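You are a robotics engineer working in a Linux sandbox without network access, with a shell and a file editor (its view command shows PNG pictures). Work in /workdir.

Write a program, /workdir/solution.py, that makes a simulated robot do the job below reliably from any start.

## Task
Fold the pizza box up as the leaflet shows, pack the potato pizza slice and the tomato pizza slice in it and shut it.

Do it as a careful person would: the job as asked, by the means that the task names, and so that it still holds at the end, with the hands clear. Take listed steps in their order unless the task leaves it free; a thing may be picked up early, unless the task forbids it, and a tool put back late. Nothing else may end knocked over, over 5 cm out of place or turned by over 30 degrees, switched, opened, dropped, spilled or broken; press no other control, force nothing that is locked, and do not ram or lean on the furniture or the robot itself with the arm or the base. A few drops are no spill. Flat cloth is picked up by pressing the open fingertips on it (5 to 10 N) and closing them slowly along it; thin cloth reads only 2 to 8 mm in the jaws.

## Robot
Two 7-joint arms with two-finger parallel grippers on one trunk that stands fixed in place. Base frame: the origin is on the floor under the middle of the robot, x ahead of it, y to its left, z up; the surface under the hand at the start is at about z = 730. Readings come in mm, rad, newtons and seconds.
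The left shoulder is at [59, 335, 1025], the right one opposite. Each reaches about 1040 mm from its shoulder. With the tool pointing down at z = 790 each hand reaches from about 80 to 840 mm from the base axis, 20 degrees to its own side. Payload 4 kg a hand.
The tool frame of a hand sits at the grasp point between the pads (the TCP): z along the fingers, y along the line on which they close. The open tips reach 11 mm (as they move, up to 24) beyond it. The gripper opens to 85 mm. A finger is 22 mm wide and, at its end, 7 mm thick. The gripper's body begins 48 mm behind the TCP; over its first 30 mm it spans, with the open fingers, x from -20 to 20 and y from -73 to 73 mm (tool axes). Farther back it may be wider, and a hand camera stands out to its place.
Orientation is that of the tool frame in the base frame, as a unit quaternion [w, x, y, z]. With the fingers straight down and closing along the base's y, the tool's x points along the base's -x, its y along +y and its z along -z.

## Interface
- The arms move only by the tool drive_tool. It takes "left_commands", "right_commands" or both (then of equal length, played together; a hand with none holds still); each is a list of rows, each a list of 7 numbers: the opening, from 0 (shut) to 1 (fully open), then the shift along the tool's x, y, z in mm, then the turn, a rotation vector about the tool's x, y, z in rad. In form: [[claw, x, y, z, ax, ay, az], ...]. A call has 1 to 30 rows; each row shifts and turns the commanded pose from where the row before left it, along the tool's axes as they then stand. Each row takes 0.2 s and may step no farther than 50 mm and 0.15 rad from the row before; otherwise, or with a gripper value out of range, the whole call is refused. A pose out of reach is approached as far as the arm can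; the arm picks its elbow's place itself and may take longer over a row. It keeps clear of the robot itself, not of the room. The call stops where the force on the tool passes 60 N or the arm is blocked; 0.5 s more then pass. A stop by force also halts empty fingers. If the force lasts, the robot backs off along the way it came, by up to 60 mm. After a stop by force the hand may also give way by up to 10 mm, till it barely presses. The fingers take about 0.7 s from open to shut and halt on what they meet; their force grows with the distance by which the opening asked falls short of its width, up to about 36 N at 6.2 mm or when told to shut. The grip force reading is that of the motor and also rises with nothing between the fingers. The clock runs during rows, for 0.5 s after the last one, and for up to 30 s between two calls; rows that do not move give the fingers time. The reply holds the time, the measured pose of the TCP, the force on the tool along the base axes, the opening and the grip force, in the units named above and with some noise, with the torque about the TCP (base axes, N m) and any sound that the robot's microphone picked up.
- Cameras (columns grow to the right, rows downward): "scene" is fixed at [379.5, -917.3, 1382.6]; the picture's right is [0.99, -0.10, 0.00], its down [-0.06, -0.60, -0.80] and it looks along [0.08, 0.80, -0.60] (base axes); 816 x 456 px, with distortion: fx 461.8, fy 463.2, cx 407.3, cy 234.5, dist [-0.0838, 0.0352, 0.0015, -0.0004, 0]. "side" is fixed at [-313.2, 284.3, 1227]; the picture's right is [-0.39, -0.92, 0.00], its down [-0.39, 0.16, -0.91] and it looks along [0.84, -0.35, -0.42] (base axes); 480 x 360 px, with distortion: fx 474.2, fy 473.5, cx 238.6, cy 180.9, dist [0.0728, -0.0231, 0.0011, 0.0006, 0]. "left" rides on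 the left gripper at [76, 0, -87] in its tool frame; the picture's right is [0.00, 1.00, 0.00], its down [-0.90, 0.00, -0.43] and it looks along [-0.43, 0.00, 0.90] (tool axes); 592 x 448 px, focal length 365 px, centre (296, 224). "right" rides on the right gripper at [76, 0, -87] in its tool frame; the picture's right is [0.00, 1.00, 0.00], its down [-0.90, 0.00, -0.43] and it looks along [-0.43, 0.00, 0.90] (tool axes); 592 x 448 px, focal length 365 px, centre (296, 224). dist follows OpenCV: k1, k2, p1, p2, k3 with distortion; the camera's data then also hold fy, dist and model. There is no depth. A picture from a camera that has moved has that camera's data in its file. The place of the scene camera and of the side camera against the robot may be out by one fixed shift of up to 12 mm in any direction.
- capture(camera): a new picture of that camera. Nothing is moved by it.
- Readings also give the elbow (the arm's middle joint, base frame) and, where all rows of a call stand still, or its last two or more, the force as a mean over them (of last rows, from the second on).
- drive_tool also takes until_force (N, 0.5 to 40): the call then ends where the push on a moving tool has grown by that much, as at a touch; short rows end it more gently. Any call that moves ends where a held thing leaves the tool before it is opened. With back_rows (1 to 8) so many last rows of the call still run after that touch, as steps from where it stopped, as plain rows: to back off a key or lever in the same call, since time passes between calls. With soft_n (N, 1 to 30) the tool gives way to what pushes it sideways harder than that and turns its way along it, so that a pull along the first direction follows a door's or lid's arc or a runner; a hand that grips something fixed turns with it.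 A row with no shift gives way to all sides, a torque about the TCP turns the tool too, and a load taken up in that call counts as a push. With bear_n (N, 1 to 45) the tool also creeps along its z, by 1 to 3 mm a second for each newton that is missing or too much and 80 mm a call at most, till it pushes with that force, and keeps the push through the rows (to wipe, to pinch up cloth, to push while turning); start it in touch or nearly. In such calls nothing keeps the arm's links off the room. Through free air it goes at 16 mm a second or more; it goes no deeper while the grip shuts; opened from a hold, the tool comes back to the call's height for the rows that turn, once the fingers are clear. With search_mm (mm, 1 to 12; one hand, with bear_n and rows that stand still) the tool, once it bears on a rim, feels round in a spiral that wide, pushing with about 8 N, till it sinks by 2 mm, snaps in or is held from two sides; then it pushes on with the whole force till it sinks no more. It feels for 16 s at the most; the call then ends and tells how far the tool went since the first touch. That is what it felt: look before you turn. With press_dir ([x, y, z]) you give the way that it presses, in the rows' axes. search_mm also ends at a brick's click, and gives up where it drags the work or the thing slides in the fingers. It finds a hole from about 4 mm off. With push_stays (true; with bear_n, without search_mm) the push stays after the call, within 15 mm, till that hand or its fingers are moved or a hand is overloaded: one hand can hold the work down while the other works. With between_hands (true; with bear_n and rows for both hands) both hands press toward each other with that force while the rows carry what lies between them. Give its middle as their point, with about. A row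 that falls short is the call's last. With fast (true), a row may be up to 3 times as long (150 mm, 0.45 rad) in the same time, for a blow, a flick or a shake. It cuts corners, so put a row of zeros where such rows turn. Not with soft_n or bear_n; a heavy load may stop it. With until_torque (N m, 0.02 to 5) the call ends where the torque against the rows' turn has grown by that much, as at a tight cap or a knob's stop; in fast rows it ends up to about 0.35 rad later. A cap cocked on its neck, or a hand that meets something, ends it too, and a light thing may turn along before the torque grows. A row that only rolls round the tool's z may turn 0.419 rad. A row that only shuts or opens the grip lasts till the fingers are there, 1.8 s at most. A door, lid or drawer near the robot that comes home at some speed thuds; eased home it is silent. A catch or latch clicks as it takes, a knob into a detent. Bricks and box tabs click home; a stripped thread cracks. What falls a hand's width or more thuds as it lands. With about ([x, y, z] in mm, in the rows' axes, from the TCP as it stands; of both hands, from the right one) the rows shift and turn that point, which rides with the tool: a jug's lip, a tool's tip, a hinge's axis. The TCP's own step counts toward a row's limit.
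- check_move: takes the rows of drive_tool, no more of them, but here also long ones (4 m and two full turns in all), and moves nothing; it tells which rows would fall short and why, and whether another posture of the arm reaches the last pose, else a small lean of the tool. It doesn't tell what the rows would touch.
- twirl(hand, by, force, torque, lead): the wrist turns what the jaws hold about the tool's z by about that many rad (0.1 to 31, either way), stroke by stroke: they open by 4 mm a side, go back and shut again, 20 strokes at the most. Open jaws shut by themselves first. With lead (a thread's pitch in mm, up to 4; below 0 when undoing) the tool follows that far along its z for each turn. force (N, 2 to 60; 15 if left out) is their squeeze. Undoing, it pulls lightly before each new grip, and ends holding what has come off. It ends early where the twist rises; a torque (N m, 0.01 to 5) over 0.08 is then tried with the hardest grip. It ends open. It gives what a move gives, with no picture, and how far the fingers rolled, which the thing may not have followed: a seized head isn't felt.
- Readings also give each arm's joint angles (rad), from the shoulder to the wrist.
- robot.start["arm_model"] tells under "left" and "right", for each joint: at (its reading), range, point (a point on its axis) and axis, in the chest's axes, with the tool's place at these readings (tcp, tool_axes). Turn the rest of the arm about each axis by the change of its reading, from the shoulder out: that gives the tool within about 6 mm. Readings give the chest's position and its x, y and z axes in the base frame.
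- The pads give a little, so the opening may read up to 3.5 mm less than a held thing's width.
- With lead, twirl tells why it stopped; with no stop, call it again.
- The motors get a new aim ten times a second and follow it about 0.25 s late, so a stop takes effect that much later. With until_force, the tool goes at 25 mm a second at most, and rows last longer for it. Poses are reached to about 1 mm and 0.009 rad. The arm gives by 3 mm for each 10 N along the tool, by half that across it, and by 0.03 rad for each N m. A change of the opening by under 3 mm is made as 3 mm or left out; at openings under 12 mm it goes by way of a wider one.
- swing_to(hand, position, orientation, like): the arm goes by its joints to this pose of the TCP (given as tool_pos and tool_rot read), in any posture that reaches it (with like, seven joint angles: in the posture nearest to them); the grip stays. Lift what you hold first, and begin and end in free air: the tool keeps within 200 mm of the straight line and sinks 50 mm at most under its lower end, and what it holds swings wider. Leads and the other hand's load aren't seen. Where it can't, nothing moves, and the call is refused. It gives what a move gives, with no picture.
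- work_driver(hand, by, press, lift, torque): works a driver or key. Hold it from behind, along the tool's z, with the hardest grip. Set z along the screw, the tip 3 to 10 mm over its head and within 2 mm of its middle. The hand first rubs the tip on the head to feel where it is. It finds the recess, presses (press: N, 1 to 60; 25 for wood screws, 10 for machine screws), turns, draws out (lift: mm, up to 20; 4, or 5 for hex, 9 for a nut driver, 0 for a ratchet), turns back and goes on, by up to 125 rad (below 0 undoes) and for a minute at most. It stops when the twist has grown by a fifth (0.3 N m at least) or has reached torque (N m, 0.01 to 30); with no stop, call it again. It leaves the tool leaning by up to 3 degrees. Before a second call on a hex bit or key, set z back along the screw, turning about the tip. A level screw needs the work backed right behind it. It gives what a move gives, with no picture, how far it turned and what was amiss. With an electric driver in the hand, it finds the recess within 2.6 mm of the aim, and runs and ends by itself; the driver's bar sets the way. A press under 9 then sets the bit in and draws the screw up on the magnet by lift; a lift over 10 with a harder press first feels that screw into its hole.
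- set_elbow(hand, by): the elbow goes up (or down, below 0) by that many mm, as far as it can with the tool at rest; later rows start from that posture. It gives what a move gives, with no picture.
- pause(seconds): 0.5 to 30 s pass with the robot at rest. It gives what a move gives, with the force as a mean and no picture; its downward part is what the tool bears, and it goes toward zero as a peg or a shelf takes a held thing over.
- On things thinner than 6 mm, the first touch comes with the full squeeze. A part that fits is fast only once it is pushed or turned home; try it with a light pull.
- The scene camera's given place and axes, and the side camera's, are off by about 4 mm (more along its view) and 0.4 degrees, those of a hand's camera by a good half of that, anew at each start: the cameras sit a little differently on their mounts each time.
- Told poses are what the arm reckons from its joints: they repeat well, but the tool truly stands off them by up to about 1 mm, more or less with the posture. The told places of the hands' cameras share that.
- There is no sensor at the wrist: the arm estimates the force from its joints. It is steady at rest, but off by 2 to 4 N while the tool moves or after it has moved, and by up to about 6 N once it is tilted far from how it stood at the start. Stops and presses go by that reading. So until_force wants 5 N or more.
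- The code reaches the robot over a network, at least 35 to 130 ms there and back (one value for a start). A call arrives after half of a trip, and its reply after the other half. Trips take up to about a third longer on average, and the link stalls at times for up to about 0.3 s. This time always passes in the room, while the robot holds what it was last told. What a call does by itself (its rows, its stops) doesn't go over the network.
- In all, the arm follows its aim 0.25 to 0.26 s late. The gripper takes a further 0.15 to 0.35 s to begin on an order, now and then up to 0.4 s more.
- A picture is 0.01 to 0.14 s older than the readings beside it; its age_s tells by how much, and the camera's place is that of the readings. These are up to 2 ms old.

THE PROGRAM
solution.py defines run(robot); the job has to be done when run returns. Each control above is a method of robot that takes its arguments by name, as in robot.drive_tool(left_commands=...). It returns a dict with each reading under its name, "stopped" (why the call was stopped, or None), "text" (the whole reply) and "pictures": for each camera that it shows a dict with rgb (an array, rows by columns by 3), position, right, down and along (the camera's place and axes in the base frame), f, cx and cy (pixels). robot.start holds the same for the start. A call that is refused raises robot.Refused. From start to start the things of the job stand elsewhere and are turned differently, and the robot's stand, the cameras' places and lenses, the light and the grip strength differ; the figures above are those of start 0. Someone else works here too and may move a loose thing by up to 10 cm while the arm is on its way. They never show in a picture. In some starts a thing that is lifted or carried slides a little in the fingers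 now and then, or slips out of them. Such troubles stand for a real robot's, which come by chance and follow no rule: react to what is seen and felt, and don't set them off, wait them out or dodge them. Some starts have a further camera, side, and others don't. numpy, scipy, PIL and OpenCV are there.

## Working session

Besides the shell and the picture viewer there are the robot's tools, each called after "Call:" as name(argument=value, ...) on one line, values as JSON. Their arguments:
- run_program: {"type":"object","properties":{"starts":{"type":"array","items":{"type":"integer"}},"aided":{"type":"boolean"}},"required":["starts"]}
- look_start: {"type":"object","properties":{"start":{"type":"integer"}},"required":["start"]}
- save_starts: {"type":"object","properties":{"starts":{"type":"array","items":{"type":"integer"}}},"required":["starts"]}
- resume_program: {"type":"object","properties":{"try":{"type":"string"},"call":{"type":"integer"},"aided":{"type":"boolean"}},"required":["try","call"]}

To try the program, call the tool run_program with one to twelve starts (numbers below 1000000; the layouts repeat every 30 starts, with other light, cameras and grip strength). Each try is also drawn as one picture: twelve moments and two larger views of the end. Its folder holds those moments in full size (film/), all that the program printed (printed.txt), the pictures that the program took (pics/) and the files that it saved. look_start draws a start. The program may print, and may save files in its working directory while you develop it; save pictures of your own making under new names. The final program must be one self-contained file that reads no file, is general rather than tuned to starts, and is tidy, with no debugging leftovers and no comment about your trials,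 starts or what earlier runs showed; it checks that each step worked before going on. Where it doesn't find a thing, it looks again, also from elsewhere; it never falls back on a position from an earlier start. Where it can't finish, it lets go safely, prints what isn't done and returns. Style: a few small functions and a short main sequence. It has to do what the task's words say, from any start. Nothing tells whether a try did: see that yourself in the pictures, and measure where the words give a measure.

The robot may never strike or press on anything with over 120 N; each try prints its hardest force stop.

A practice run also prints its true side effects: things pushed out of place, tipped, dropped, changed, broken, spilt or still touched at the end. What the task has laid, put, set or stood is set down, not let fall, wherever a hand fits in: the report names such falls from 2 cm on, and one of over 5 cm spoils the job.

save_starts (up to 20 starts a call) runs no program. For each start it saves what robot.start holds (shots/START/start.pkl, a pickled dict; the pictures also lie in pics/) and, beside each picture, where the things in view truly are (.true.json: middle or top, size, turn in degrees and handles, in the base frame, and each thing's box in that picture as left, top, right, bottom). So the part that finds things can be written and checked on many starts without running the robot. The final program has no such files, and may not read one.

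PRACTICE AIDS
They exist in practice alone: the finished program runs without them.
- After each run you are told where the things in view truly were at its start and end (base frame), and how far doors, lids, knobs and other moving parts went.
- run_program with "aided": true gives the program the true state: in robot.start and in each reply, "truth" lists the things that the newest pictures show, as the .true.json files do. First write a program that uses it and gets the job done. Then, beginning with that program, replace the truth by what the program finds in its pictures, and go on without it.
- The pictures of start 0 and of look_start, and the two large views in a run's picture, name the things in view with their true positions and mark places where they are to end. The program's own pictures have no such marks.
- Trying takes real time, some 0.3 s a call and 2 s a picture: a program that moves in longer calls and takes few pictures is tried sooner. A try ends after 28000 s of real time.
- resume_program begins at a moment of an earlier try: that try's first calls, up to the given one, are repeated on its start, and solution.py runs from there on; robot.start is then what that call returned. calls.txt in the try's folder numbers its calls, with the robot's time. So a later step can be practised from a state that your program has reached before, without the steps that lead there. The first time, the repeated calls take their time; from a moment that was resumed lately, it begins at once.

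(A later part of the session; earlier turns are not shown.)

```bash
cd /workdir && cat tv.py mont.py truth.py layouts.py; python3 layouts.py | head -40; nproc; free -g
```

```text
import pickle,sys,time
exec(open('src/a_base.py').read()+open('src/b_vision.py').read())
np.set_printoptions(suppress=True,precision=2,linewidth=200)
def draw(v,rgb,box,reach=3):
    im=cv2.resize(rgb,None,fx=2,fy=2,interpolation=cv2.INTER_CUBIC)[...,::-1].copy()
    for o in box.outlines().values(): cv2.polylines(im,[np.round((v.project(o)*2+.5)*8).astype(np.int32)],True,(255,0,0),1,cv2.LINE_AA,3)
    for p in v.find_edges(box,reach)[2]: cv2.circle(im,tuple(np.round(p*2+.5).astype(int).tolist()),2,(0,0,255),-1)
    return im
if __name__=='__main__':
  res=[]; maps=[]
  for r in (5,12,14,16):
    V=pickle.load(open(f'runs/040_start{r}/views.pkl','rb')); M={L:np.zeros(6),R:np.zeros(6)}
    t0=time.process_time(); views=[View(p,M[p['hand']],0) for p in V[:8]]; box=find_blank(views); t1=time.process_time()
    t=V[0]['truth']['pizza box']; print(r,t['centre'],t['yaw']%360,vec(box['x'],box['y'],box['yaw']),t1-t0)
    views.append(View(V[8],M[R],40))
    box,n=fit_box(box,views,{'x':10,'y':10,'yaw':5},calibrate=True); print('  ',vec(box['x'],box['y'],box['yaw']),n,M[L],M[R],time.process_time()-t1)
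    for v in views:
        i,out,e=v.find_edges(box,4); pts=edge_points(box)[0]; m=np.sum((e-v.project(pts[i]))*out,1); d=np.linalg.norm(pts[i]-v.position,axis=1)
        res+=[(k,x*dd/365) for k,x,dd in zip(i,m,d)]
    b,c=table_map(views[:8]); maps.append(np.dstack([footprint(box)*255,b*200,c*255]).astype(np.uint8)[::-1,::-1])
  res=np.array(res); names=list(PANELS)
  G={}
  for k,m in res:
    k=int(k); p=EDGE_POINT[k]; n=names[EDGE_PANEL[k]]; n=n if isinstance(n,str) else n[0]+(str(n[2]) if len(n)>2 else '')
    G.setdefault((n,round(abs(p[0])),round(p[1])),[]).append(m)
  last=None
  for k in sorted(G):
    if len(G[k])>3: print(('\n'+k[0] if k[0]!=last else ''),f'({k[1]},{k[2]}):{np.median(G[k]):.1f}',end=''); last=k[0]
  cv2.imwrite('v/m.png',np.vstack([np.hstack(maps),cv2.resize(np.hstack([draw(views[5],V[5]['rgb'],box),draw(views[8],V[8]['rgb'],box)]),(1600,605),interpolation=cv2.INTER_AREA)]))
import sys,glob,os
from PIL import Image,ImageDraw
# mont.py RUN cols name[:x0,y0,x1,y1[:scale]] ...
d=sorted(glob.glob('runs/*'))[-1] if sys.argv[1]=='.' else glob.glob(f'runs/{sys.argv[1]}*')[0]
cols=int(sys.argv[2]); ims=[]
for a in sys.argv[3:]:
    p=a.split(':')
    for f in sorted(glob.glob(f'{d}/{p[0]}.png')):
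        im=Image.open(f).convert('RGB')
        if len(p)>1 and p[1]: im=im.crop(tuple(map(int,p[1].split(','))))
        if len(p)>2: s=float(p[2]); im=im.resize((int(im.width*s),int(im.height*s)),Image.LANCZOS)
        ImageDraw.Draw(im).text((3,3),os.path.basename(f)[:-4],fill=(255,255,0)); ims.append(im)
w=max(i.width for i in ims); h=max(i.height for i in ims)
W=Image.new('RGB',(w*min(cols,len(ims)),h*((len(ims)+cols-1)//cols)))
for k,i in enumerate(ims): W.paste(i,(k%cols*w,k//cols*h))
W.save('v/m.png'); print(W.size)
import json,glob,pickle,numpy as np
def truth(s):
    T={}
    for f in sorted(glob.glob(f'shots/{s}/pics/*.true.json')):
        for t in json.load(open(f))['things']:
            T.setdefault(t['name'],t)
    return T
if __name__=='__main__':
    names=set()
    for s in range(30):
        T=truth(s); names|=set(T)
        d=pickle.load(open(f'shots/{s}/start.pkl','rb'))
        def f(n):
            t=T.get(n)
            return f"{t['centre'][0]:.0f},{t['centre'][1]:.0f},{t['centre'][2]:.0f} y{t['yaw']:.0f} {t['size']}" if t else None
        print(s,'box',f('pizza box'),'| pot',f('potato pizza slice'),'| tom',f('tomato pizza slice'),'| leaf',f('pizza box leaflet'), '| board', f('small serving board'), d['left_tool_pos'],d['right_tool_pos'],d['chest position'])
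    print(names)
    # box frame
    for s in (0,1,5):
        T=truth(s); b=T['pizza box']; c=np.array(b['centre']); a=np.radians(b['yaw'])
        R=np.array([[np.cos(a),np.sin(a),0],[-np.sin(a),np.cos(a),0],[0,0,1]])
        print(s)
        for n,t in T.items():
            if 'pivot' in t: print(' ',n,'c',(R@(np.array(t['centre'])-c)).round(0),'piv',(R@(np.array(t['pivot'])-c)).round(0),'ax',(R@t['axis']).round(1),t['shut_open'],[(R@(np.array(h)-c)).round(0) for h in t.get('handles',[])])
import numpy as np, cv2, pickle
from truth import truth
OUT=np.array([(-83,-199),(83,-199),(88.5,-148),(136.5,-147),(136.5,147),(95,152),(124,195),(124,292),(82,309),(66,357),(-66,357),(-82,309),(-124,292),(-124,195),(-95,152),(-136.5,147),(-136.5,-147),(-88.5,-148)])
def place(P,c,yaw):
    a=np.radians(yaw); return np.array(P)@np.array([[np.cos(a),np.sin(a)],[-np.sin(a),np.cos(a)]])+c[:2]
def rect(t): 
    w,h=t['size'][:2]; return place([(-w/2,-h/2),(w/2,-h/2),(w/2,h/2),(-w/2,h/2)],t['centre'],t['yaw'])
if __name__=='__main__':
    ims=[]; names=set()
    for s in range(30):
        T=truth(s); im=np.full((200,280,3),255,np.uint8); names|=set(T)
        px=lambda P: np.array([[140-p[1]/5,200-p[0]/5] for p in P]).round().astype(np.int32)
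        cv2.line(im,*map(tuple,px([(240,-700),(240,700)])),(0,160,0))
        for y in (-335,335): cv2.circle(im,tuple(px([(60,y)])[0]),10,(0,0,0))
        b=T['pizza box']; cv2.fillPoly(im,[px(place(OUT,b['centre'],b['yaw']))],(120,170,210)); cv2.circle(im,tuple(px([b['centre']])[0]),2,(0,0,0))
        for n,t in T.items():
            if not n.startswith('pizza box') or 'leaflet' in n:
                cv2.polylines(im,[px(rect(t))],True,(0,0,200) if 'tomato' in n else (0,180,200) if 'potato' in n else (90,90,90))
        cv2.putText(im,str(s),(3,14),0,.5,(0,0,0)); cv2.rectangle(im,(0,0),(279,199),(200,200,200)); ims.append(im)
    cv2.imwrite('v/m.png',np.vstack([np.hstack(ims[i:i+6]) for i in range(0,30,6)])); print(names)
{'pizza box right side', 'pizza box leaflet', 'pizza box left front ear', 'pizza box left back ear', 'tomato pizza slice', 'small serving board', 'pizza box right front ear', 'pizza box inner wall', 'pizza box inside', 'pizza box right back ear', 'potato pizza slice', 'pizza box lid flap', 'pizza box left lid wing', 'pizza box right lid wing', 'pizza box left side', 'pizza box wall top', 'pizza box lid', 'pizza box front wall', 'pizza box', 'pizza box back wall'}
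2
               total        used        free      shared  buff/cache   available
Mem:               3           0           3           0           0           3
Swap:              0           0           0
```

View /workdir/start0/pics/000_scene.png

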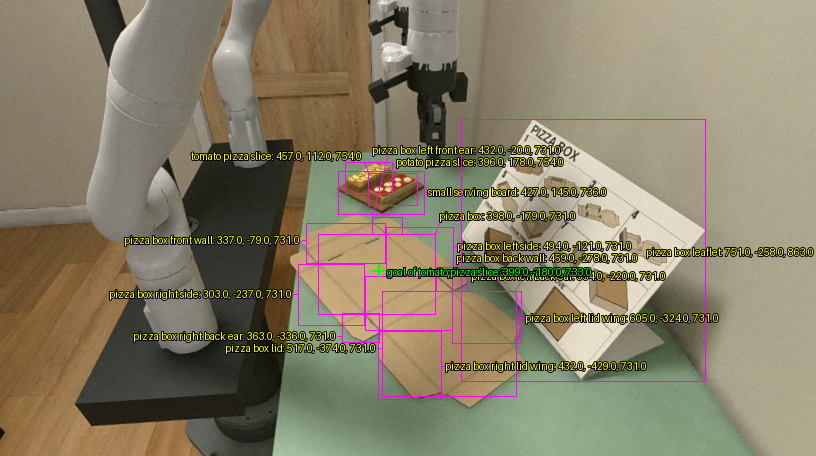

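View /workdir/v/m.png

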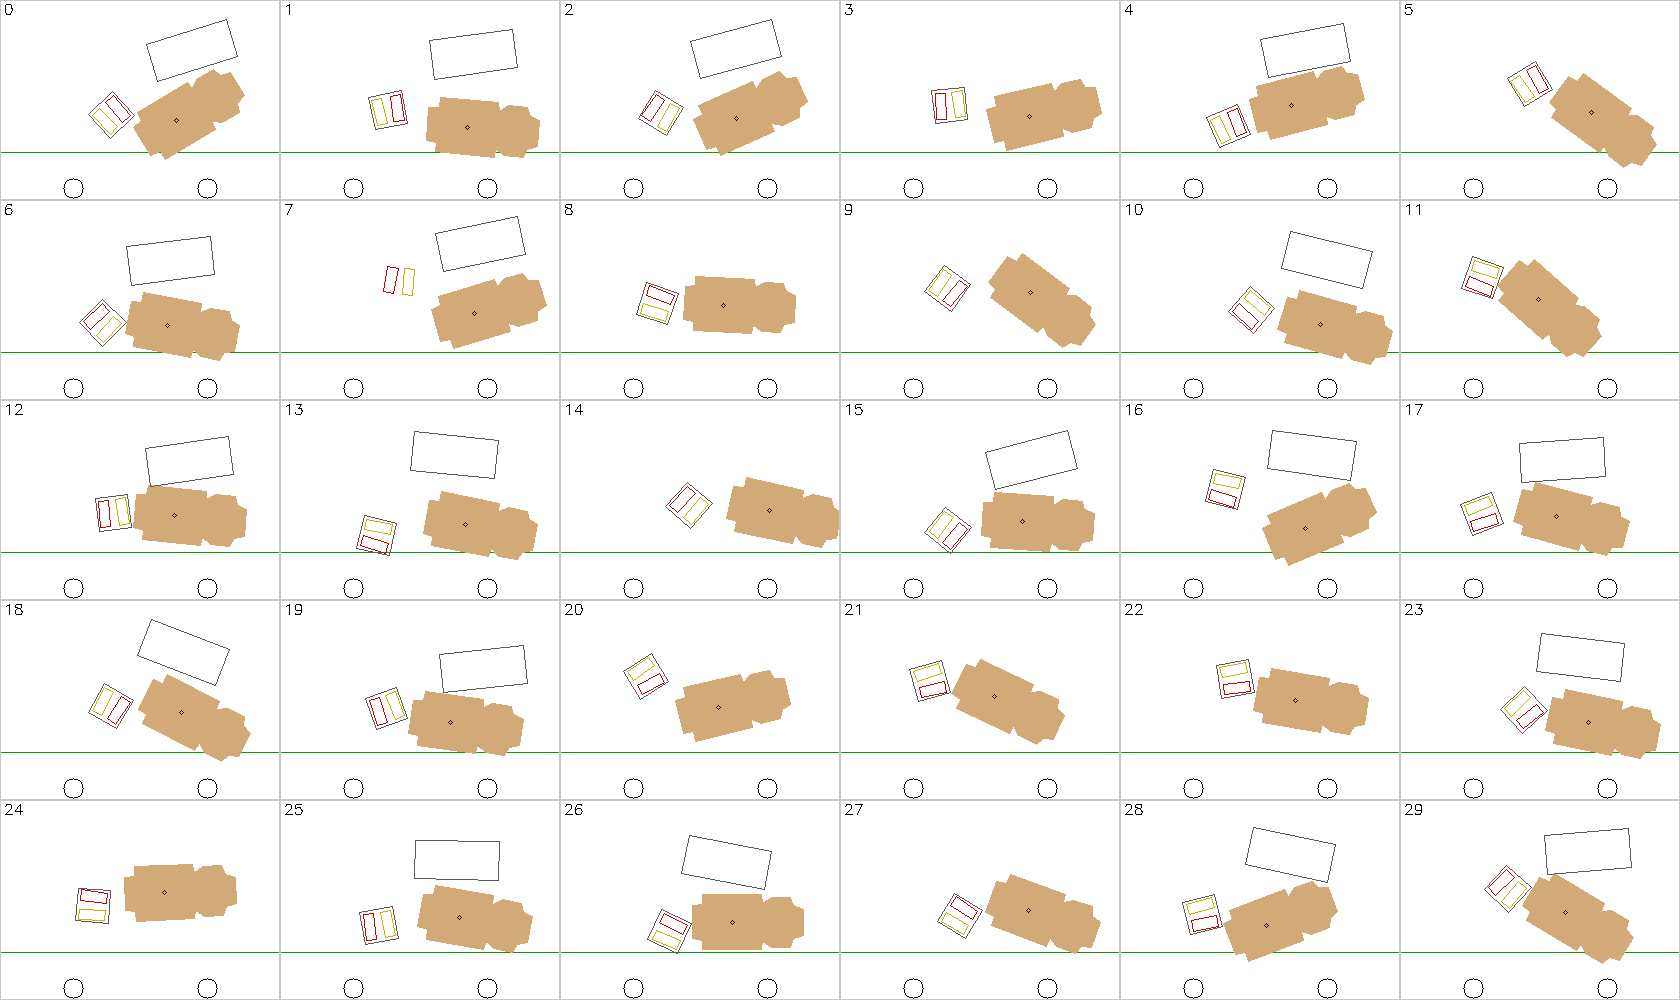

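```bash
cd /workdir && ./lg 017 150 | head -70; ls v pics
```

```text
[5.7] ready L t(0,-170,236) e(0,0,-1) F(-1,-1,0) w0.0 R t(-0,171,237) e(-0,1,0) F(0,1,1) w0.0 |0,0,1 y177
[8.2]  L t(-1,-15,10) e(-1,-0,-0) F(-1,-3,0) w0.0 R t(109,30,8) e(0,1,0) F(1,0,1) w70.6 |0,0,1 y177
[11.0] load L t(-2,-15,8) e(-7,3,22) F(-2,-5,32) w0.0 R t(97,31,3) e(7,1,-1) F(12,1,2) w72.5 |-2,-0,1 y177
[13.3] a30 R t(91,31,26) e(7,1,-1) F(12,1,1) w72.2 |-2,1,1 y178 RS=28
[16.5] a50 R t(85,30,34) e(5,-0,0) F(9,-1,2) w72.2 |-2,1,1 y178 RS=42
[18.1] a88 R t(82,29,42) e(2,-1,0) F(3,-0,1) w16.8 |-2,1,1 y178 RS=84
[20.0] pinch R t(84,30,25) e(-2,-0,2) F(-2,-0,3) w3.1 |-2,1,1 y178 RS=89
[21.5]  L t(0,-100,90) e(0,0,0) F(-1,-2,-2) w0.0 |-0,2,1 y177
[26.5] over R t(70,30,18) e(-0,0,2) F(1,-1,6) w2.7 |1,2,1 y177 RS=136 RBE=-3 RFE=-3
[29.2] open R t(87,29,88) e(0,-1,2) F(1,0,1) w44.9 |-0,2,1 y177 RS=76 RBE=-1 RFE=-1
[31.2]  L t(0,-15,11) e(-0,0,1) F(-1,-2,-0) w0.0 R t(-109,30,9) e(-0,0,1) F(1,-0,1) w69.8 |0,0,1 y177
[34.0] load L t(-2,-13,8) e(4,5,22) F(14,-9,36) w0.0 R t(-100,32,9) e(-10,2,5) F(-18,0,1) w72.9 |-1,2,1 y176 LS=8
[36.3] a30 R t(-91,32,33) e(-6,2,5) F(-11,2,3) w71.8 |-1,2,1 y176 LS=37
[39.5] a50 R t(-82,29,36) e(-2,-1,2) F(-5,-1,-0) w70.6 |-2,2,1 y176 LS=55
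[41.0] a88 R t(-80,29,44) e(-0,-0,2) F(-2,-1,-2) w16.8 |-2,2,1 y176 LS=91
[43.3] pinch R t(-88,30,27) e(-2,0,4) F(-3,-1,4) w3.1 |-2,2,1 y176 LS=90
[44.7]  L t(1,-100,90) e(1,-0,-0) F(-1,-2,-2) w0.0 |-0,3,1 y177
[50.2] over R t(-71,30,20) e(-0,0,4) F(-1,1,7) w2.7 |-2,3,1 y177 LS=136 LBE=-3 LFE=-3
[53.7] open R t(-86,30,88) e(0,-0,2) F(1,-1,1) w44.9 |-0,1,1 y177 LS=76 LBE=-1 LFE=-1
[55.0]  L t(-0,-30,10) e(-0,0,-0) F(-1,-2,-0) w0.0 |0,0,1 y177
[56.4]  L t(-0,-30,8) e(-0,2,16) F(6,-7,25) w0.0 |0,0,1 y177
[58.0] ear R t(-124,126,24) e(0,0,2) F(0,0,2) w0.0 |0,0,1 y177
[60.7] e90 R t(-79,100,24) e(0,0,2) F(2,1,3) w60.1 |0,0,1 y177 LBE=90 LS=83
[62.1] e130 R t(-79,60,24) e(0,0,2) F(1,1,2) w60.1 |0,0,1 y177 LBE=134 LS=78
[64.2] squeeze R t(-79,61,24) e(0,0,2) F(-1,0,1) w18.7 |-0,1,1 y177 LBE=158 LS=89
[66.5] off R t(-80,99,78) e(-0,0,2) F(1,1,2) w60.5 |-1,2,1 y177 LBE=85 LS=68
[68.8] ear R t(125,127,24) e(1,1,2) F(1,0,2) w0.0 |-1,2,1 y177
[71.6] e90 R t(80,101,25) e(0,1,3) F(-0,1,1) w60.1 |-1,2,1 y177 RBE=91 RS=83
[72.9] e130 R t(79,60,24) e(-0,0,2) F(1,1,2) w60.1 |-1,2,1 y177 RBE=136 RS=77
[75.1] squeeze R t(80,60,24) e(1,0,2) F(2,1,1) w16.4 |-1,2,1 y177 RBE=163 RS=87
[77.2] off R t(80,98,77) e(0,-0,2) F(1,-1,1) w60.1 |-1,2,1 y177 RBE=88 RS=71
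[78.8]  L t(1,-131,100) e(1,-1,0) F(-2,-1,-0) w0.0 R t(-0,101,102) e(-0,1,2) F(1,0,2) w0.0 |-1,1,1 y177
[80.2]  R t(1,30,12) e(0,0,2) F(2,-0,2) w0.0 |0,0,1 y177
[81.5]  R t(1,31,8) e(1,-1,16) F(8,-0,30) w0.0 |0,0,1 y177
[83.4] ear L t(125,-127,22) e(1,-0,-0) F(-0,-1,-1) w0.0 |0,0,1 y177
[86.3] e90 L t(80,-101,23) e(1,-0,1) F(-1,-2,1) w60.1 |-1,-0,1 y177 RFE=90 RS=84
[87.7] e130 L t(80,-61,22) e(1,-0,-0) F(-1,-1,-0) w60.1 |-1,-0,1 y177 RFE=136 RS=78
[89.8] squeeze L t(80,-60,22) e(1,-0,0) F(0,-0,-0) w16.0 |-1,-0,1 y177 RFE=162 RS=88
[92.7] off L t(80,-99,75) e(0,-0,-1) F(-0,-1,-1) w60.5 |-1,-0,1 y177 RFE=87 RS=71
[94.9] ear L t(-125,-126,22) e(-0,-0,-0) F(-1,-0,1) w0.0 |-1,-0,1 y177
[97.6] e90 L t(-79,-101,21) e(0,-0,-1) F(0,-2,1) w59.7 |-1,-0,1 y177 LFE=90 LS=84
[99.0] e130 L t(-79,-61,21) e(1,-1,-1) F(-0,-2,0) w59.7 |-1,-0,1 y177 LFE=133 LS=78
[101.1] squeeze L t(-80,-61,22) e(-0,-0,0) F(-0,-1,0) w19.9 |-1,-0,1 y177 LFE=156 LS=89
[103.3] off L t(-80,-99,75) e(-0,-0,-0) F(1,0,-1) w60.1 |-1,-0,1 y177 LFE=84 LS=71
[104.9]  R t(0,131,102) e(0,1,2) F(2,1,2) w0.0 L t(-0,-100,100) e(-0,-0,0) F(0,-2,-2) w0.0 |-1,1,1 y177
ANG LS=71 RS=71 LFE=84 RFE=87 LBE=85 RBE=87 FW=0 WT=-0 IW=-0 BW=0 LID=-0 LW=0 RW=0
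[109.2]  R t(1,35,12) e(1,0,2) F(1,0,1) w0.0 L t(-0,-210,5) e(-0,-0,1) F(0,-1,-1) w0.0 |0,0,1 y177
[111.3] load R t(-0,36,8) e(-0,-1,16) F(8,2,30) w0.0 L t(1,-202,1) e(1,-6,1) F(0,-9,0) w0.0 |0,0,1 y177
[112.9] a12 L t(1,-199,20) e(1,-5,0) F(1,-7,0) w0.0 |0,0,1 y177 IW=5 WT=5 FW=6
[114.5] a32 L t(1,-185,52) e(1,-4,1) F(1,-8,0) w0.0 |0,0,1 y177 IW=13 WT=14 FW=16
[117.2] reseat L t(0,-201,3) e(0,-0,1) F(-1,-0,1) w0.0 |0,0,1 y177 IW=-0 WT=-1 FW=1
[118.8] a36 L t(1,-181,50) e(1,-1,0) F(-1,-2,-1) w0.0 |0,0,1 y177
[120.0] a60 L t(0,-148,74) e(0,-0,0) F(0,-1,-1) w0.0 |0,0,1 y177
[121.4] v10 L t(0,-109,72) e(0,-1,0) F(-0,-1,-0) w0.0 |0,0,1 y177
[122.3] v-15 L t(0,-83,71) e(0,0,-1) F(1,-0,0) w0.0 |0,0,1 y177
[123.8] v-42 L t(0,-57,60) e(0,-1,-0) F(-0,-1,-0) w0.0 |0,0,1 y177
[124.9] open L t(0,-80,54) e(0,-1,0) F(-2,-1,0) w55.4 |0,0,1 y177
[126.0] down L t(-0,-77,30) e(-0,-0,-0) F(-0,-1,1) w42.1 |0,0,1 y177
[127.2] in L t(0,-84,18) e(0,-0,0) F(-1,1,1) w19.9 |0,0,1 y177
[128.5] in L t(0,-89,18) e(0,-1,0) F(-1,-1,-0) w8.2 |0,0,1 y177
[130.3] shut L t(0,-89,18) e(0,-1,-0) F(-0,-1,-0) w0.0 |0,0,1 y177
[132.5] open L t(1,-88,100) e(1,-0,0) F(0,-1,-1) w40.2 |-1,-0,1 y177
ANG LS=71 RS=71 LFE=84 RFE=87 LBE=85 RBE=87 FW=1 WT=-1 IW=-0 BW=0 LID=-0 LW=0 RW=0
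pics:

v:
a.png
b.png
c.png
m.png
m2.png
r1.png
r2.png
s0.png
scenes0.png
scenes15.png
```

```bash
cd /workdir && for r in 027 028 030 036 039; do echo "== $r"; ./lg $r 150; done
```

```text
== 027
resumed from /workdir/runs/017_start8/state.pkl
[109.2]  R t(-0,-154,17) e(-0,0,2) F(2,0,2) w0.0 L t(-0,-210,4) e(-0,0,0) F(-0,-1,-1) w0.0 |0,0,1 y177 RFE=87 LFE=84 RS=71 LS=71 RBE=87 LBE=85
[111.7] load R t(-1,-154,10) e(-1,0,15) F(6,5,24) w0.0 L t(1,-202,0) e(1,-8,1) F(1,-12,4) w0.0 |0,0,1 y177 LFE=88 RFE=89
[114.3] a50 L t(0,-189,33) e(0,-9,1) F(2,-14,5) w0.0 |0,0,1 y177 WT=5 IW=37
[116.4] back L t(0,-217,22) e(1,-1,-0) F(-1,1,0) w0.0 |0,0,1 y177 WT=-1 IW=14
[118.9]  R t(-0,35,11) e(0,1,1) F(2,-0,1) w0.0 |1,1,2 y177 LFE=84 RFE=87
[120.3]  R t(0,36,8) e(0,-1,16) F(8,1,31) w0.0 |-0,1,1 y177
[122.4] c55 L t(-1,-184,31) e(-1,-5,1) F(1,-6,4) w0.0 |-0,2,1 y177 IW=48 WT=12
[124.8] c150 L t(-1,-122,16) e(-1,-2,0) F(-2,-3,3) w0.0 |-0,2,1 y177 IW=148 WT=10
[127.1] back L t(0,-163,52) e(0,-1,-0) F(-1,-2,-1) w60.8 |-0,2,1 y177 IW=76 WT=1
[128.2] under L t(-0,-135,26) e(-0,-0,0) F(-2,-3,-1) w60.8 |-0,2,1 y177
[129.3] load L t(-1,-125,25) e(-1,-2,-0) F(-3,-7,1) w61.2 |-0,2,1 y177
[130.9] f40 L t(-1,-115,53) e(-1,-4,-1) F(-1,-8,-2) w61.6 |-0,2,1 y177 IW=79 WT=3 FW=29
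[132.1] f65 L t(-1,-92,72) e(-1,-4,2) F(-1,-10,5) w61.6 |-0,2,1 y177 IW=84 FW=61
[134.0] back L t(0,-121,34) e(0,-0,-0) F(-1,-4,-0) w70.6 |-0,2,1 y177 IW=76 WT=1 FW=27
[135.8] seat L t(-0,-102,57) e(-0,-2,-0) F(-1,-4,-3) w67.5 |0,0,1 y177 FW=44
[137.5] f80 L t(-1,-81,70) e(-0,-2,0) F(-2,-8,-2) w65.1 |0,0,1 y177 FW=78
[138.7] w42 L t(-0,-87,60) e(-0,-2,-1) F(-1,-6,-2) w42.9 |0,0,1 y177 FW=80 LFE=86
[140.8] d178 L t(-0,-76,58) e(-0,3,6) F(-0,-3,8) w37.8 |0,0,1 y177 IW=75 FW=91 RFE=103 LFE=102 RS=73 LS=73
[141.8] d190 L t(-0,-73,59) e(-0,6,11) F(2,1,14) w36.3 |0,0,1 y177 IW=77 FW=94 RFE=108 LFE=107 RS=74 LS=74
[143.3] d214 L t(-1,-70,60) e(-0,12,22) F(6,6,30) w28.5 da3 |0,0,1 y177 IW=79 WT=3 RFE=110 LFE=109 RS=76 LS=76
[144.9] d3 L t(-1,-73,59) e(-1,12,31) F(9,4,46) w20.7 |-1,-0,1 y177 WT=5 LFE=111 RFE=111 RS=77 LS=77
[146.1] d4 L t(-1,-77,59) e(-1,10,35) F(11,-0,53) w11.3 |-1,-0,1 y177 WT=7
[147.6] shut L t(-2,-81,59) e(-2,7,35) F(11,-4,53) w0.0 |-1,-0,1 y177 WT=11 IW=76 LFE=112 RFE=113 RS=78 LS=78
ANG LS=78 RS=78 LFE=112 RFE=113 LBE=85 RBE=87 FW=94 WT=12 IW=76 BW=0 LID=-0 LW=0 RW=0
== 028
resumed from /workdir/runs/027_start8/state.pkl
[139.6] d160 L t(0,-83,58) e(0,-1,1) F(-0,-6,-1) w40.2 |0,0,1 y177 WT=1 IW=74 FW=83 RFE=90 LFE=90 RBE=87 LBE=85 RS=71 LS=72
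[141.6] free R t(1,37,12) e(1,1,2) F(1,-0,2) w0.0 |-1,2,1 y177 IW=76 FW=81 RFE=88 LFE=87
[143.6]  R t(-0,96,68) e(-0,0,2) F(-0,1,2) w84.6 |-1,2,1 y177 IW=77
[145.6] ears R t(-1,97,36) e(-1,1,6) F(1,-0,10) w68.2 |-1,3,2 y177 IW=80 FW=78 RFE=89 LFE=89 RS=92 LS=92
[147.5] d180 L t(-1,-82,51) e(-0,-1,-0) F(-1,-3,1) w36.7 |-0,3,1 y177 WT=3 IW=98
[148.6] d190 L t(-0,-82,47) e(-0,-1,0) F(0,-3,1) w31.2 |-0,3,1 y177 WT=4 IW=110 FW=80 RBE=88
[150.0] d214 L t(-1,-82,42) e(-1,1,3) F(1,-1,7) w26.1 |-0,3,1 y177 IW=125 FW=84
[152.0] d3 L t(-1,-81,31) e(-1,4,3) F(-0,4,6) w20.3 |-0,3,1 y177 WT=9 IW=140 FW=90
[153.9] d4 L t(-1,-82,30) e(-1,5,6) F(1,4,10) w16.4 |-0,3,1 y177 WT=20 IW=138 LFE=90 RFE=90
[155.4] shut L t(-1,-83,30) e(-1,5,6) F(1,4,11) w14.4 |-0,3,1 y177 WT=28 IW=135
ANG LS=92 RS=92 LFE=90 RFE=90 LBE=85 RBE=88 FW=91 WT=29 IW=134 BW=0 LID=-0 LW=0 RW=0
== 030
resumed from /workdir/runs/028_start8/state.pkl
[157.5] deep L t(-1,-83,18) e(-1,0,4) F(-1,0,6) w20.7 |0,0,1 y177 IW=134 WT=26 FW=90 RBE=88 LBE=85 LS=92 RS=92
[159.6] shut L t(-0,-88,15) e(-0,-1,2) F(-0,-2,3) w12.9 |0,-2,1 y177 IW=128 WT=45 RBE=86 LBE=83
[161.3] loose L t(-1,-87,10) e(-1,1,1) F(-1,0,3) w18.7 |0,-2,1 y177 WT=40
[163.3] shut L t(-1,-91,9) e(-1,-3,0) F(-0,-3,2) w9.4 |0,-2,1 y177 IW=124 WT=56
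[167.0] Roff R t(49,-87,68) e(-1,-0,2) F(1,0,0) w0.0 |1,0,3 y177 tilt1 IW=122 WT=57 RBE=85 BW=-1
[168.6] light L t(-0,-89,9) e(-1,-1,-0) F(-0,-1,-1) w10.5 |1,-1,2 y177 IW=123 WT=54 RS=90 LS=90
[169.9] press R t(49,-86,60) e(-1,1,2) F(0,0,2) w0.0 |1,-1,2 y177 IW=121 WT=56
[170.9] press R t(49,-87,58) e(-1,0,4) F(-0,-1,6) w0.0 |1,-1,2 y177
[171.8] press R t(49,-87,57) e(-1,0,7) F(1,0,12) w0.0 |1,-1,2 y177 WT=58
[172.9] press R t(49,-87,57) e(-1,1,10) F(3,1,21) w0.0 |1,-1,2 y177 IW=117 WT=62 RS=88 LS=88
[173.9] press R t(49,-86,55) e(-1,1,13) F(5,2,26) w0.0 |1,-1,2 y177 IW=100 WT=80 heard: click, click
[175.4] open L t(-1,-89,9) e(-0,-1,-0) F(-2,-1,-1) w40.6 |1,-1,2 y177
[177.0] up R t(50,-87,92) e(0,0,2) F(1,-0,1) w0.0 |1,-1,2 y177 FW=90 WT=79
[178.1] up L t(-5,-93,87) e(-6,-5,-3) F(-11,-3,-6) w40.6 |1,-1,2 y177
ANG LS=89 RS=89 LFE=90 RFE=90 LBE=82 RBE=85 FW=90 WT=79 IW=100 BW=-0 LID=0 LW=0 RW=0 FL=0
== 036
resumed from /workdir/runs/030_start8/state.pkl
[182.1]  R t(-0,301,122) e(-0,1,2) F(1,0,2) w0.0 |0,0,2 y177 WT=79 IW=100 FW=90 LFE=90 RFE=90 LS=89 RS=89 RBE=85
[185.8]  L t(1,25,11) e(1,-0,-1) F(-0,-3,-1) w0.0 R t(-1,372,5) e(-1,1,0) F(0,0,1) w0.0 |0,0,2 y177 LBE=82
[188.2] load L t(-2,28,9) e(-2,0,19) F(6,-12,28) w0.0 R t(0,365,0) e(0,5,2) F(1,8,5) w0.0 |-2,3,1 y177
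[190.8] a22 R t(0,350,81) e(0,5,2) F(0,9,3) w0.0 |-2,3,1 y177 FL=5 BW=6 LID=14
[192.5] a45 R t(0,302,152) e(1,3,2) F(2,5,5) w0.0 |-2,3,1 y177 FL=6 BW=0 LID=44
[194.3] back R t(1,389,90) e(1,-0,0) F(-0,0,1) w0.0 |-2,3,1 y177 FL=1 LID=11
[197.2] under R t(0,309,43) e(0,-0,0) F(2,1,1) w85.0 |-2,3,1 y177
[199.8] a35 R t(1,279,134) e(1,1,-1) F(2,1,1) w85.0 |-3,4,1 y177 BW=5 LID=27
[202.2] pinch R t(-0,305,101) e(-0,-1,-1) F(2,-3,2) w2.7 |-3,4,1 y177 FL=10 LID=24
[204.7] taut R t(-0,297,120) e(-0,-15,-10) F(1,0,2) w2.7 |-4,8,1 y177 FL=8 BW=8 LID=29 stopped in row 9 (right hand): touch
r0 237.40981326802927
[206.4] a50 R t(0,243,183) e(0,-1,-0) F(0,-0,-1) w3.1 |-3,7,4 y177 tilt1 FL=-2 BW=21 LID=36
[207.8] a65 R t(0,192,215) e(0,-0,-1) F(-1,0,-2) w3.1 |-4,7,4 y177 tilt1 LBE=84 BW=37
[209.1] a80 R t(0,132,233) e(0,-1,-1) F(-1,1,-2) w3.1 |-4,7,4 y177 tilt1 BW=55 RBE=87 LBE=86 LID=31
[210.3] a90 R t(0,91,237) e(0,-0,-2) F(-2,2,-3) w3.1 |-4,6,4 y177 tilt1 BW=67 RBE=88 LBE=88 LID=29
[211.4] a100 R t(1,50,233) e(1,-1,-2) F(-1,1,-2) w3.1 |-4,6,4 y177 tilt1 BW=79 RBE=89 LBE=89 LID=27
[212.4] a106 R t(1,26,227) e(1,-0,-2) F(-0,3,-1) w2.7 |-4,6,4 y177 tilt1 FL=-7 BW=88 LID=24
[213.2] a110 R t(1,10,222) e(1,-0,-2) F(-2,2,-1) w2.7 |-4,6,4 y177 tilt2 FL=-11 BW=90 RBE=90 LBE=90 LID=26
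[215.7] hold R t(1,10,222) e(1,-0,-2) F(-2,2,-2) w2.7 |-4,6,4 y177 tilt1
[218.7] open R t(2,31,229) e(2,-1,-1) F(-0,1,1) w80.3 |-4,5,1 y177 FL=-1 BW=75 RBE=88 LBE=88 LID=27
[219.7] a85 R t(2,71,236) e(2,-1,-1) F(1,-1,1) w80.3 |-4,5,1 y177 BW=67 LID=25
[220.6] a75 R t(2,113,236) e(2,-1,-1) F(0,-1,2) w80.3 |-4,5,1 y177 BW=59 RBE=88 LBE=87 LID=23
[221.6] a65 R t(2,152,229) e(2,-2,-0) F(1,-1,2) w80.3 |-4,5,1 y177 BW=51 LBE=86 LID=20
[222.5] a55 R t(1,192,215) e(1,-1,-1) F(0,-0,2) w80.3 |-4,5,1 y177 BW=43 LBE=85 LID=17
[223.7] off R t(2,232,272) e(2,-1,-0) F(1,0,1) w80.3 |-4,5,1 y177 BW=38 LID=16
ANG LS=89 RS=89 LFE=90 RFE=90 LBE=85 RBE=88 FW=90 WT=79 IW=100 BW=38 LID=16 LW=0 RW=0 FL=-0
[226.0] above R t(-136,263,229) e(19,-6,5) F(1,-1,2) w80.3 da3 |0,0,1 y177 right hand OOR: row 5 (row
[228.8] pinch R t(-113,209,142) e(0,-0,1) F(3,-1,2) w2.7 |0,0,1 y177
[232.0] t90 R t(-83,184,160) e(-1,-1,1) F(-1,0,0) w3.1 |2,0,2 y178 LW=89
[237.4] top R t(-57,196,153) e(-1,1,2) F(-2,2,3) w3.1 |3,-1,4 y178 tilt2 LW=142 FL=-22 LID=19 BW=35
[241.6] open R t(-84,211,268) e(0,1,2) F(1,0,0) w30.0 |4,0,1 y178 BW=39 FL=-9 LW=80 LID=14
ANG LS=89 RS=89 LFE=90 RFE=90 LBE=85 RBE=87 FW=90 WT=79 IW=100 BW=39 LID=14 LW=80 RW=0 FL=-9
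[245.0] above R t(154,270,225) e(-0,1,1) F(1,1,2) w80.3 |4,0,1 y178
[247.8] pinch R t(113,210,143) e(0,0,2) F(2,0,4) w2.7 |4,0,1 y178 BW=40
[251.2] t90 R t(82,185,161) e(0,1,1) F(3,0,1) w3.1 |2,0,2 y177 RW=90 LID=13
[256.6] top R t(56,196,153) e(-0,0,1) F(3,-1,2) w3.1 |-2,-0,4 y176 tilt1 RW=143 FL=-22 LID=17 BW=36
[260.7] open R t(84,211,268) e(-1,1,1) F(1,1,1) w30.0 |-1,1,1 y177 BW=38 FL=-9 RW=81 LID=12
ANG LS=89 RS=89 LFE=90 RFE=90 LBE=85 RBE=87 FW=90 WT=79 IW=100 BW=38 LID=12 LW=80 RW=81 FL=-9
[263.8] above R t(-1,298,264) e(-1,1,2) F(2,-0,3) w69.8 |-1,1,1 y177
[266.4] pinch R t(-0,240,186) e(-0,0,1) F(1,0,1) w3.1 |-1,1,1 y177 FL=-0 BW=39 LID=15
[271.5] top R t(-1,278,117) e(-1,1,2) F(-2,-1,0) w2.7 |-2,3,1 y177 FL=109 LID=13 BW=18
[274.7] open R t(-0,213,256) e(-0,0,2) F(-0,0,0) w40.2 |-1,3,1 y177 BW=32 FL=59 LID=16
ANG LS=89 RS=89 LFE=90 RFE=90 LBE=85 RBE=87 FW=90 WT=79 IW=100 BW=32 LID=16 LW=80 RW=81 FL=59
== 039
resumed from /workdir/runs/036_start8/state.pkl
[277.2]  L t(-0,-19,129) e(-0,1,-1) F(-0,-2,-0) w0.0 |0,0,1 y177 FL=59 WT=79 IW=100 FW=90 RS=89 LS=89 RBE=87 LBE=85 LID=16 RW=81 LW=80 BW=32
[278.6]  R t(-1,330,300) e(-1,1,-0) F(1,-0,1) w0.0 |0,0,1 y177
[282.6]  L t(46,-349,160) e(1,0,1) F(0,0,1) w84.6 |0,0,1 y177
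[286.6]  L t(62,-363,20) e(1,0,1) F(-1,-2,0) w72.2 |0,0,1 y177
[287.9]  L t(62,-363,21) e(1,0,2) F(-1,-1,-0) w45.6 |0,0,1 y177
3.1
[291.6] carry L t(37,1,31) e(0,1,1) F(-1,-1,-1) w45.6 |0,0,1 y177
[293.1] down L t(37,1,11) e(-0,1,2) F(-1,1,3) w45.6 |0,0,1 y177 stopped in row 3 (left hand): the held thing left the tool
[293.8] down L t(37,1,11) e(0,1,2) F(-0,1,4) w45.6 |0,0,1 y177
[296.3] up L t(37,-0,110) e(-0,-0,0) F(-0,-1,0) w72.5 |1,0,1 y177
{'name': 'potato pizza slice', 'centre': [445.0, -132.0, 745.0], 'size': [52.0, 130.0, 24.0], 'yaw': -3.0, 'tilt': 0, 'foot_top_z': [733.0, 757.0]}
[299.4]  L t(-25,-338,20) e(-0,-1,1) F(-1,-1,1) w72.5 |1,0,1 y177
[300.7]  L t(-25,-338,20) e(1,-0,0) F(-2,0,1) w47.2 |1,0,1 y177
1.7
[304.1] carry L t(-37,1,32) e(-0,1,2) F(1,0,1) w47.2 |1,0,1 y177
[305.3] down L t(-37,-0,10) e(0,-0,1) F(0,0,1) w47.2 |1,0,1 y177
[307.8] up L t(-37,1,110) e(0,1,0) F(-0,0,0) w72.2 |-2,-0,1 y177
{'name': 'tomato pizza slice', 'centre': [521.0, -136.0, 745.0], 'size': [52.0, 130.0, 24.0], 'yaw': -3.0, 'tilt': 0, 'foot_top_z': [733.0, 757.0]}
[310.3]  L t(1,-103,37) e(1,0,0) F(-1,-2,-0) w40.2 R t(-0,253,138) e(-0,0,0) F(2,1,2) w0.0 |-0,1,1 y177 BW=33
[311.9] (45, 20, 160) R t(-0,201,177) e(-0,-0,-0) F(2,1,1) w0.0 |-0,1,1 y177 LID=19 BW=47
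[313.4] (60, 24, 150) R t(0,139,190) e(0,-1,-0) F(1,1,1) w0.0 |-0,1,1 y177 LID=24 BW=61
[314.8] (75, 28, 130) R t(0,81,173) e(0,-1,-0) F(2,1,2) w0.0 |-0,1,1 y177 LID=29 BW=75 RBE=88
[316.1] (85, 35, 100) R t(0,52,135) e(0,-1,0) F(1,-0,2) w0.0 |-0,1,1 y177 LID=32 BW=87 RBE=89 LBE=89
[317.3] (88, 48, 75) R t(0,45,102) e(0,-0,1) F(1,1,5) w0.0 |-0,1,1 y177 LID=44 RW=84 LW=84 BW=90
[318.2] (90, 60, 60) R t(0,44,80) e(0,-1,1) F(1,-1,5) w0.0 |-0,1,1 y177 LID=61 RW=87 LW=87
[321.7] V R t(-0,66,57) e(-0,-1,0) F(1,0,4) w76.4 |-0,1,1 y177 LID=59
[322.9] V24 R t(-0,64,54) e(-0,-1,1) F(2,0,5) w73.7 |0,0,1 y177 LID=64
[324.6] flap L t(-0,-103,104) e(-0,-0,0) F(-0,-3,-1) w40.2 |0,0,1 y177
[325.5] t70 L t(-0,-99,97) e(-0,-0,0) F(-1,-4,-0) w40.2 |0,0,1 y177 FL=72
[326.5] t85 L t(-0,-93,93) e(-0,-1,1) F(-2,-4,0) w40.2 |0,0,1 y177 FL=84 LID=65
[327.4] t100 L t(-1,-86,89) e(-1,-1,0) F(-1,-4,0) w40.2 |0,0,1 y177 FL=99
[328.2] ph20 L t(-0,-88,78) e(-0,-1,0) F(-1,-3,0) w40.6 R t(0,64,52) e(0,-1,0) F(1,1,4) w73.7 |0,0,1 y177 FL=98 LID=70
[329.0] ph16 L t(-1,-90,67) e(-1,-1,1) F(-2,-3,-0) w40.6 R t(-0,63,51) e(-0,-1,1) F(2,1,3) w73.7 |-0,1,1 y177 FL=96 BW=89 LID=74
[330.2] ph13 L t(-0,-91,59) e(-0,-1,-0) F(-0,-5,-0) w40.2 R t(-0,64,49) e(-0,1,1) F(2,3,4) w70.6 |-0,1,1 y177 FL=94 LID=78
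[331.0] ph11 L t(-1,-91,57) e(-1,-1,0) F(-0,-4,1) w40.2 R t(-0,64,48) e(-0,1,1) F(2,2,4) w69.8 |-0,1,1 y177
[333.4] L off L t(-0,-111,111) e(-0,-1,1) F(-1,-2,-2) w40.2 |0,0,1 y177
[334.6] V6 R t(0,62,45) e(0,-1,1) F(2,0,5) w66.3 |0,-1,1 y177 LID=84
[335.9]  L t(-0,-65,75) e(-1,-0,-0) F(-1,-2,-0) w40.2 |0,-1,1 y177 FL=93 LID=85 LW=88 RW=88
[337.1] press L t(-0,-66,68) e(-0,-1,1) F(-1,-2,1) w40.6 |0,-1,1 y177 FL=92 LID=88
[338.1] press L t(-1,-66,62) e(-0,-1,1) F(-1,-2,1) w40.6 |0,-1,1 y177 FL=90 LID=90
[339.0] press L t(-0,-66,57) e(-0,-1,1) F(-1,-2,2) w40.6 |0,-1,1 y177 FL=89 LID=91
[340.0] press L t(-0,-65,54) e(-0,-0,2) F(1,-3,5) w40.6 |0,-1,1 y177 FL=87 LID=93
[341.9] R off R t(-0,87,134) e(-0,0,0) F(1,-2,0) w80.7 |0,-1,1 y177
[344.5] L off L t(-1,-65,126) e(-1,0,1) F(-1,-3,-2) w40.2 |0,-1,1 y177
ANG LS=89 RS=89 LFE=90 RFE=90 LBE=90 RBE=90 FW=90 WT=78 IW=101 BW=89 LID=93 LW=88 RW=88 FL=87
```

```bash
cd /workdir && python3 - <<'E'
import glob,json,numpy as np,cv2
best=[]
for f in glob.glob('shots/*/pics/*.true.json'):
    for t in json.load(open(f))['things']:
        if 'leaflet' in t['name']:
            b=t.get('box') or t.get('picture_box') 
            if b is None: print(t); break
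            best.append(((b[2]-b[0])*(b[3]-b[1]),f,b))
best.sort(reverse=True); print(best[:8])
E
ls runs | tr '\n' ' '
```

```text
{'name': 'pizza box leaflet', 'centre': [783.0, -298.0, 863.0], 'size': [420.0, 193.0, 265.0], 'yaw': -78.0, 'tilt': 0, 'foot_top_z': [730.0, 995.0]}
[(164406, 'shots/12/pics/000_right.true.json', [9, 166, 592, 448]), (142494, 'shots/6/pics/000_right.true.json', [31, 194, 592, 448]), (125664, 'shots/19/pics/000_right.true.json', [0, 176, 462, 448]), (119750, 'shots/28/pics/000_right.true.json', [10, 198, 489, 448]), (115620, 'shots/10/pics/000_right.true.json', [108, 202, 578, 448]), (110538, 'shots/18/pics/000_right.true.json', [102, 181, 516, 448]), (104874, 'shots/25/pics/000_right.true.json', [97, 221, 559, 448]), (104500, 'shots/15/pics/000_right.true.json', [212, 173, 592, 448])]
003_start0 004_start8 005_start8 006_start8 007_start8 008_start8 009_start8 010_start8 011_start8 012_start8 013_start8 014_start8 015_start8 016_start8 017_start8 018_start8 019_start8 020_start8 021_start8 022_start8 023_start8 024_start8 025_start8 026_start8 027_start8 028_start8 029_start8 030_start8 031_start8 032_start8 033_start8 034_start8 035_start8 036_start8 037_start8 038_start8 039_start8 040_start12 040_start14 040_start16 040_start5 
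```

View /workdir/v/a.png

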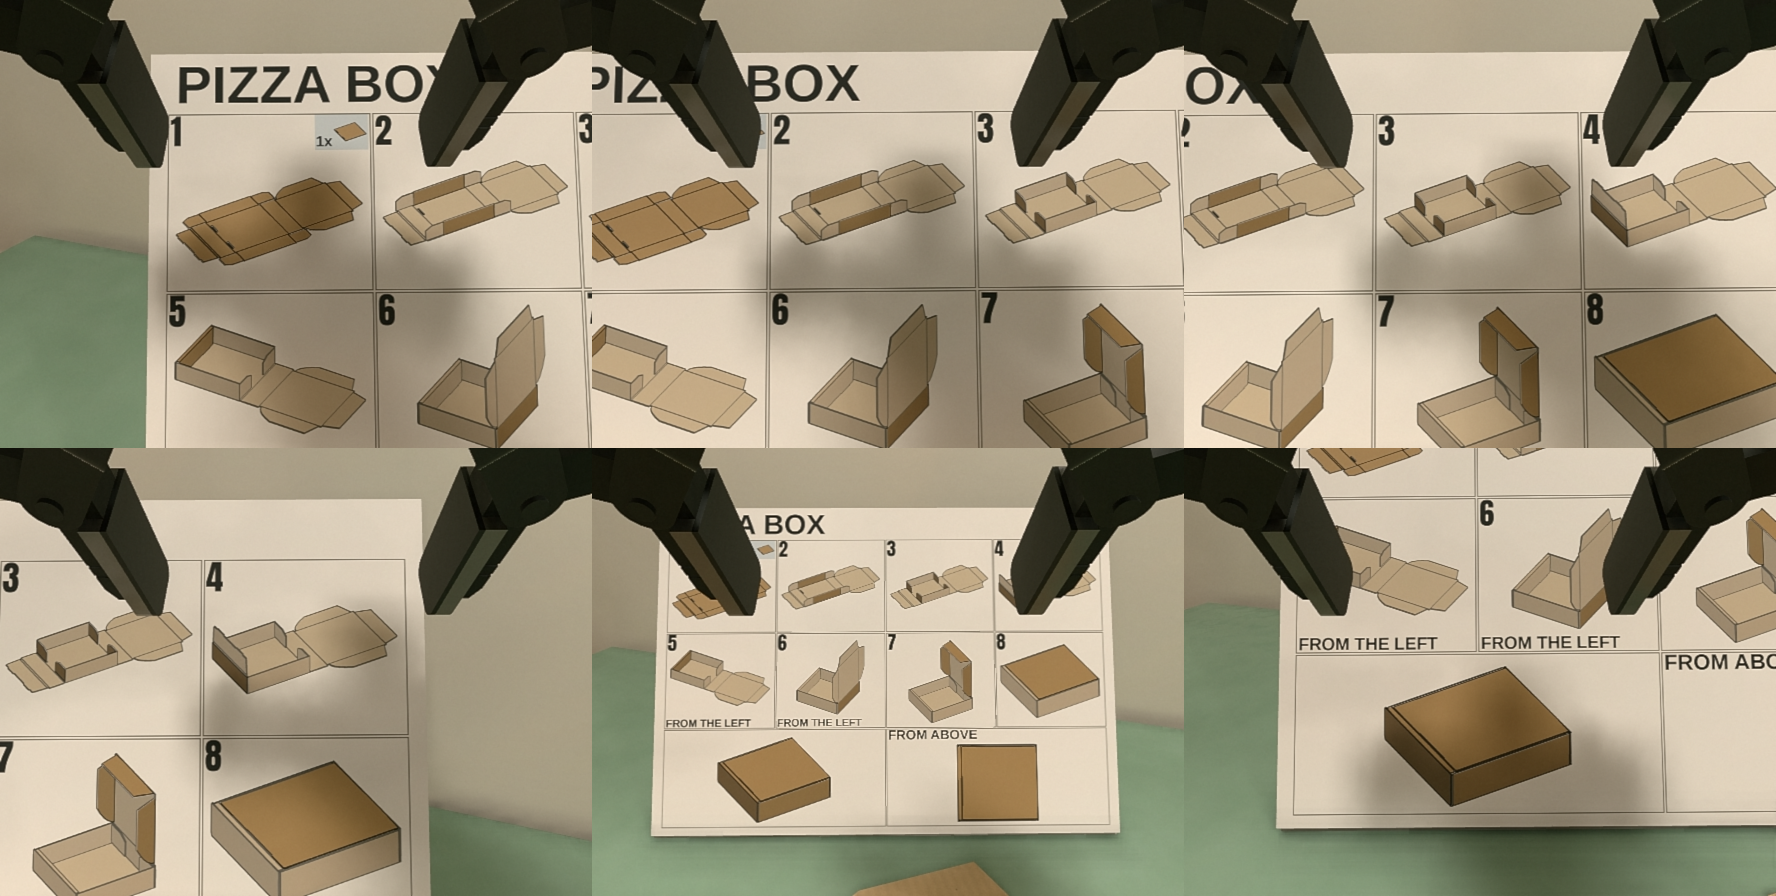

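```bash
cd /workdir && grep -h snap runs/017_start8/log.txt runs/039_start8/log.txt runs/040_start5/log.txt | sed 's/box=.*real/real/' | tr '\n' ';'; echo; tail -3 runs/040_start5/log.txt; python3 mont.py 039 3 board c37 d37 c-37 d-37 l2; cat runs/039_start8/calls.txt | tail -5; ls runs/039_start8
```

```text
  snap scene f1  real 257;  snap scene f2  real 264;  snap scene s  real 281;  snap left l  real 282;  snap right r  real 283;  snap left board  real 12;  snap left c37  real 33;  snap left d37  real 46;  snap left c-37  real 64;  snap left d-37  real 74;  snap scene s0  real 119;  snap scene s1  real 145;  snap left l1  real 147;  snap scene s2  real 188;  snap left l2  real 189;  snap left None  real 4;  snap right None  real 4;  snap left None  real 10;  snap right None  real 11;  snap left None  real 14;  snap right None  real 15;  snap left None  real 27;  snap right None  real 28;  snap right None  real 32;  snap right None  real 51;
[29.4]  L t(46,-252,215) e(0,0,0) F(-1,1,1) w0.0 R t(0,69,3) e(0,0,0) F(1,-1,0) w0.0 |  box=-9,-0,1 y150 stopped in row 4 (right hand): touch
[30.2]  L t(46,-244,211) e(48,-189,113) F(-1,1,1) w0.0 da21 |  box=-9,-0,1 y150 left hand out of reach, approached as far as the arm can: row 1 (row 1: joint 6, 7 at its end (1 is at the shoulder); short by 30.0 mm and 0.052 rad)
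[31.3]  R t(0,70,100) e(1,0,-0) F(1,-1,-2) w0.0 |  box=-9,-0,1 y150
(1776, 896)
188 341.9 s drive_tool
189 344.5 s drive_tool
190 350.1 s pause
191 350.1 s capture
192 350.2 s capture
board.pkl
board.png
c-37.pkl
c-37.png
c37.pkl
c37.png
calls.txt
d-37.pkl
d-37.png
d37.pkl
d37.png
film
film.png
l1.pkl
l1.png
l2.pkl
l2.png
log.txt
pics
printed.txt
s0.pkl
s0.png
s1.pkl
s1.png
s2.pkl
s2.png
solution.py
state.pkl
```

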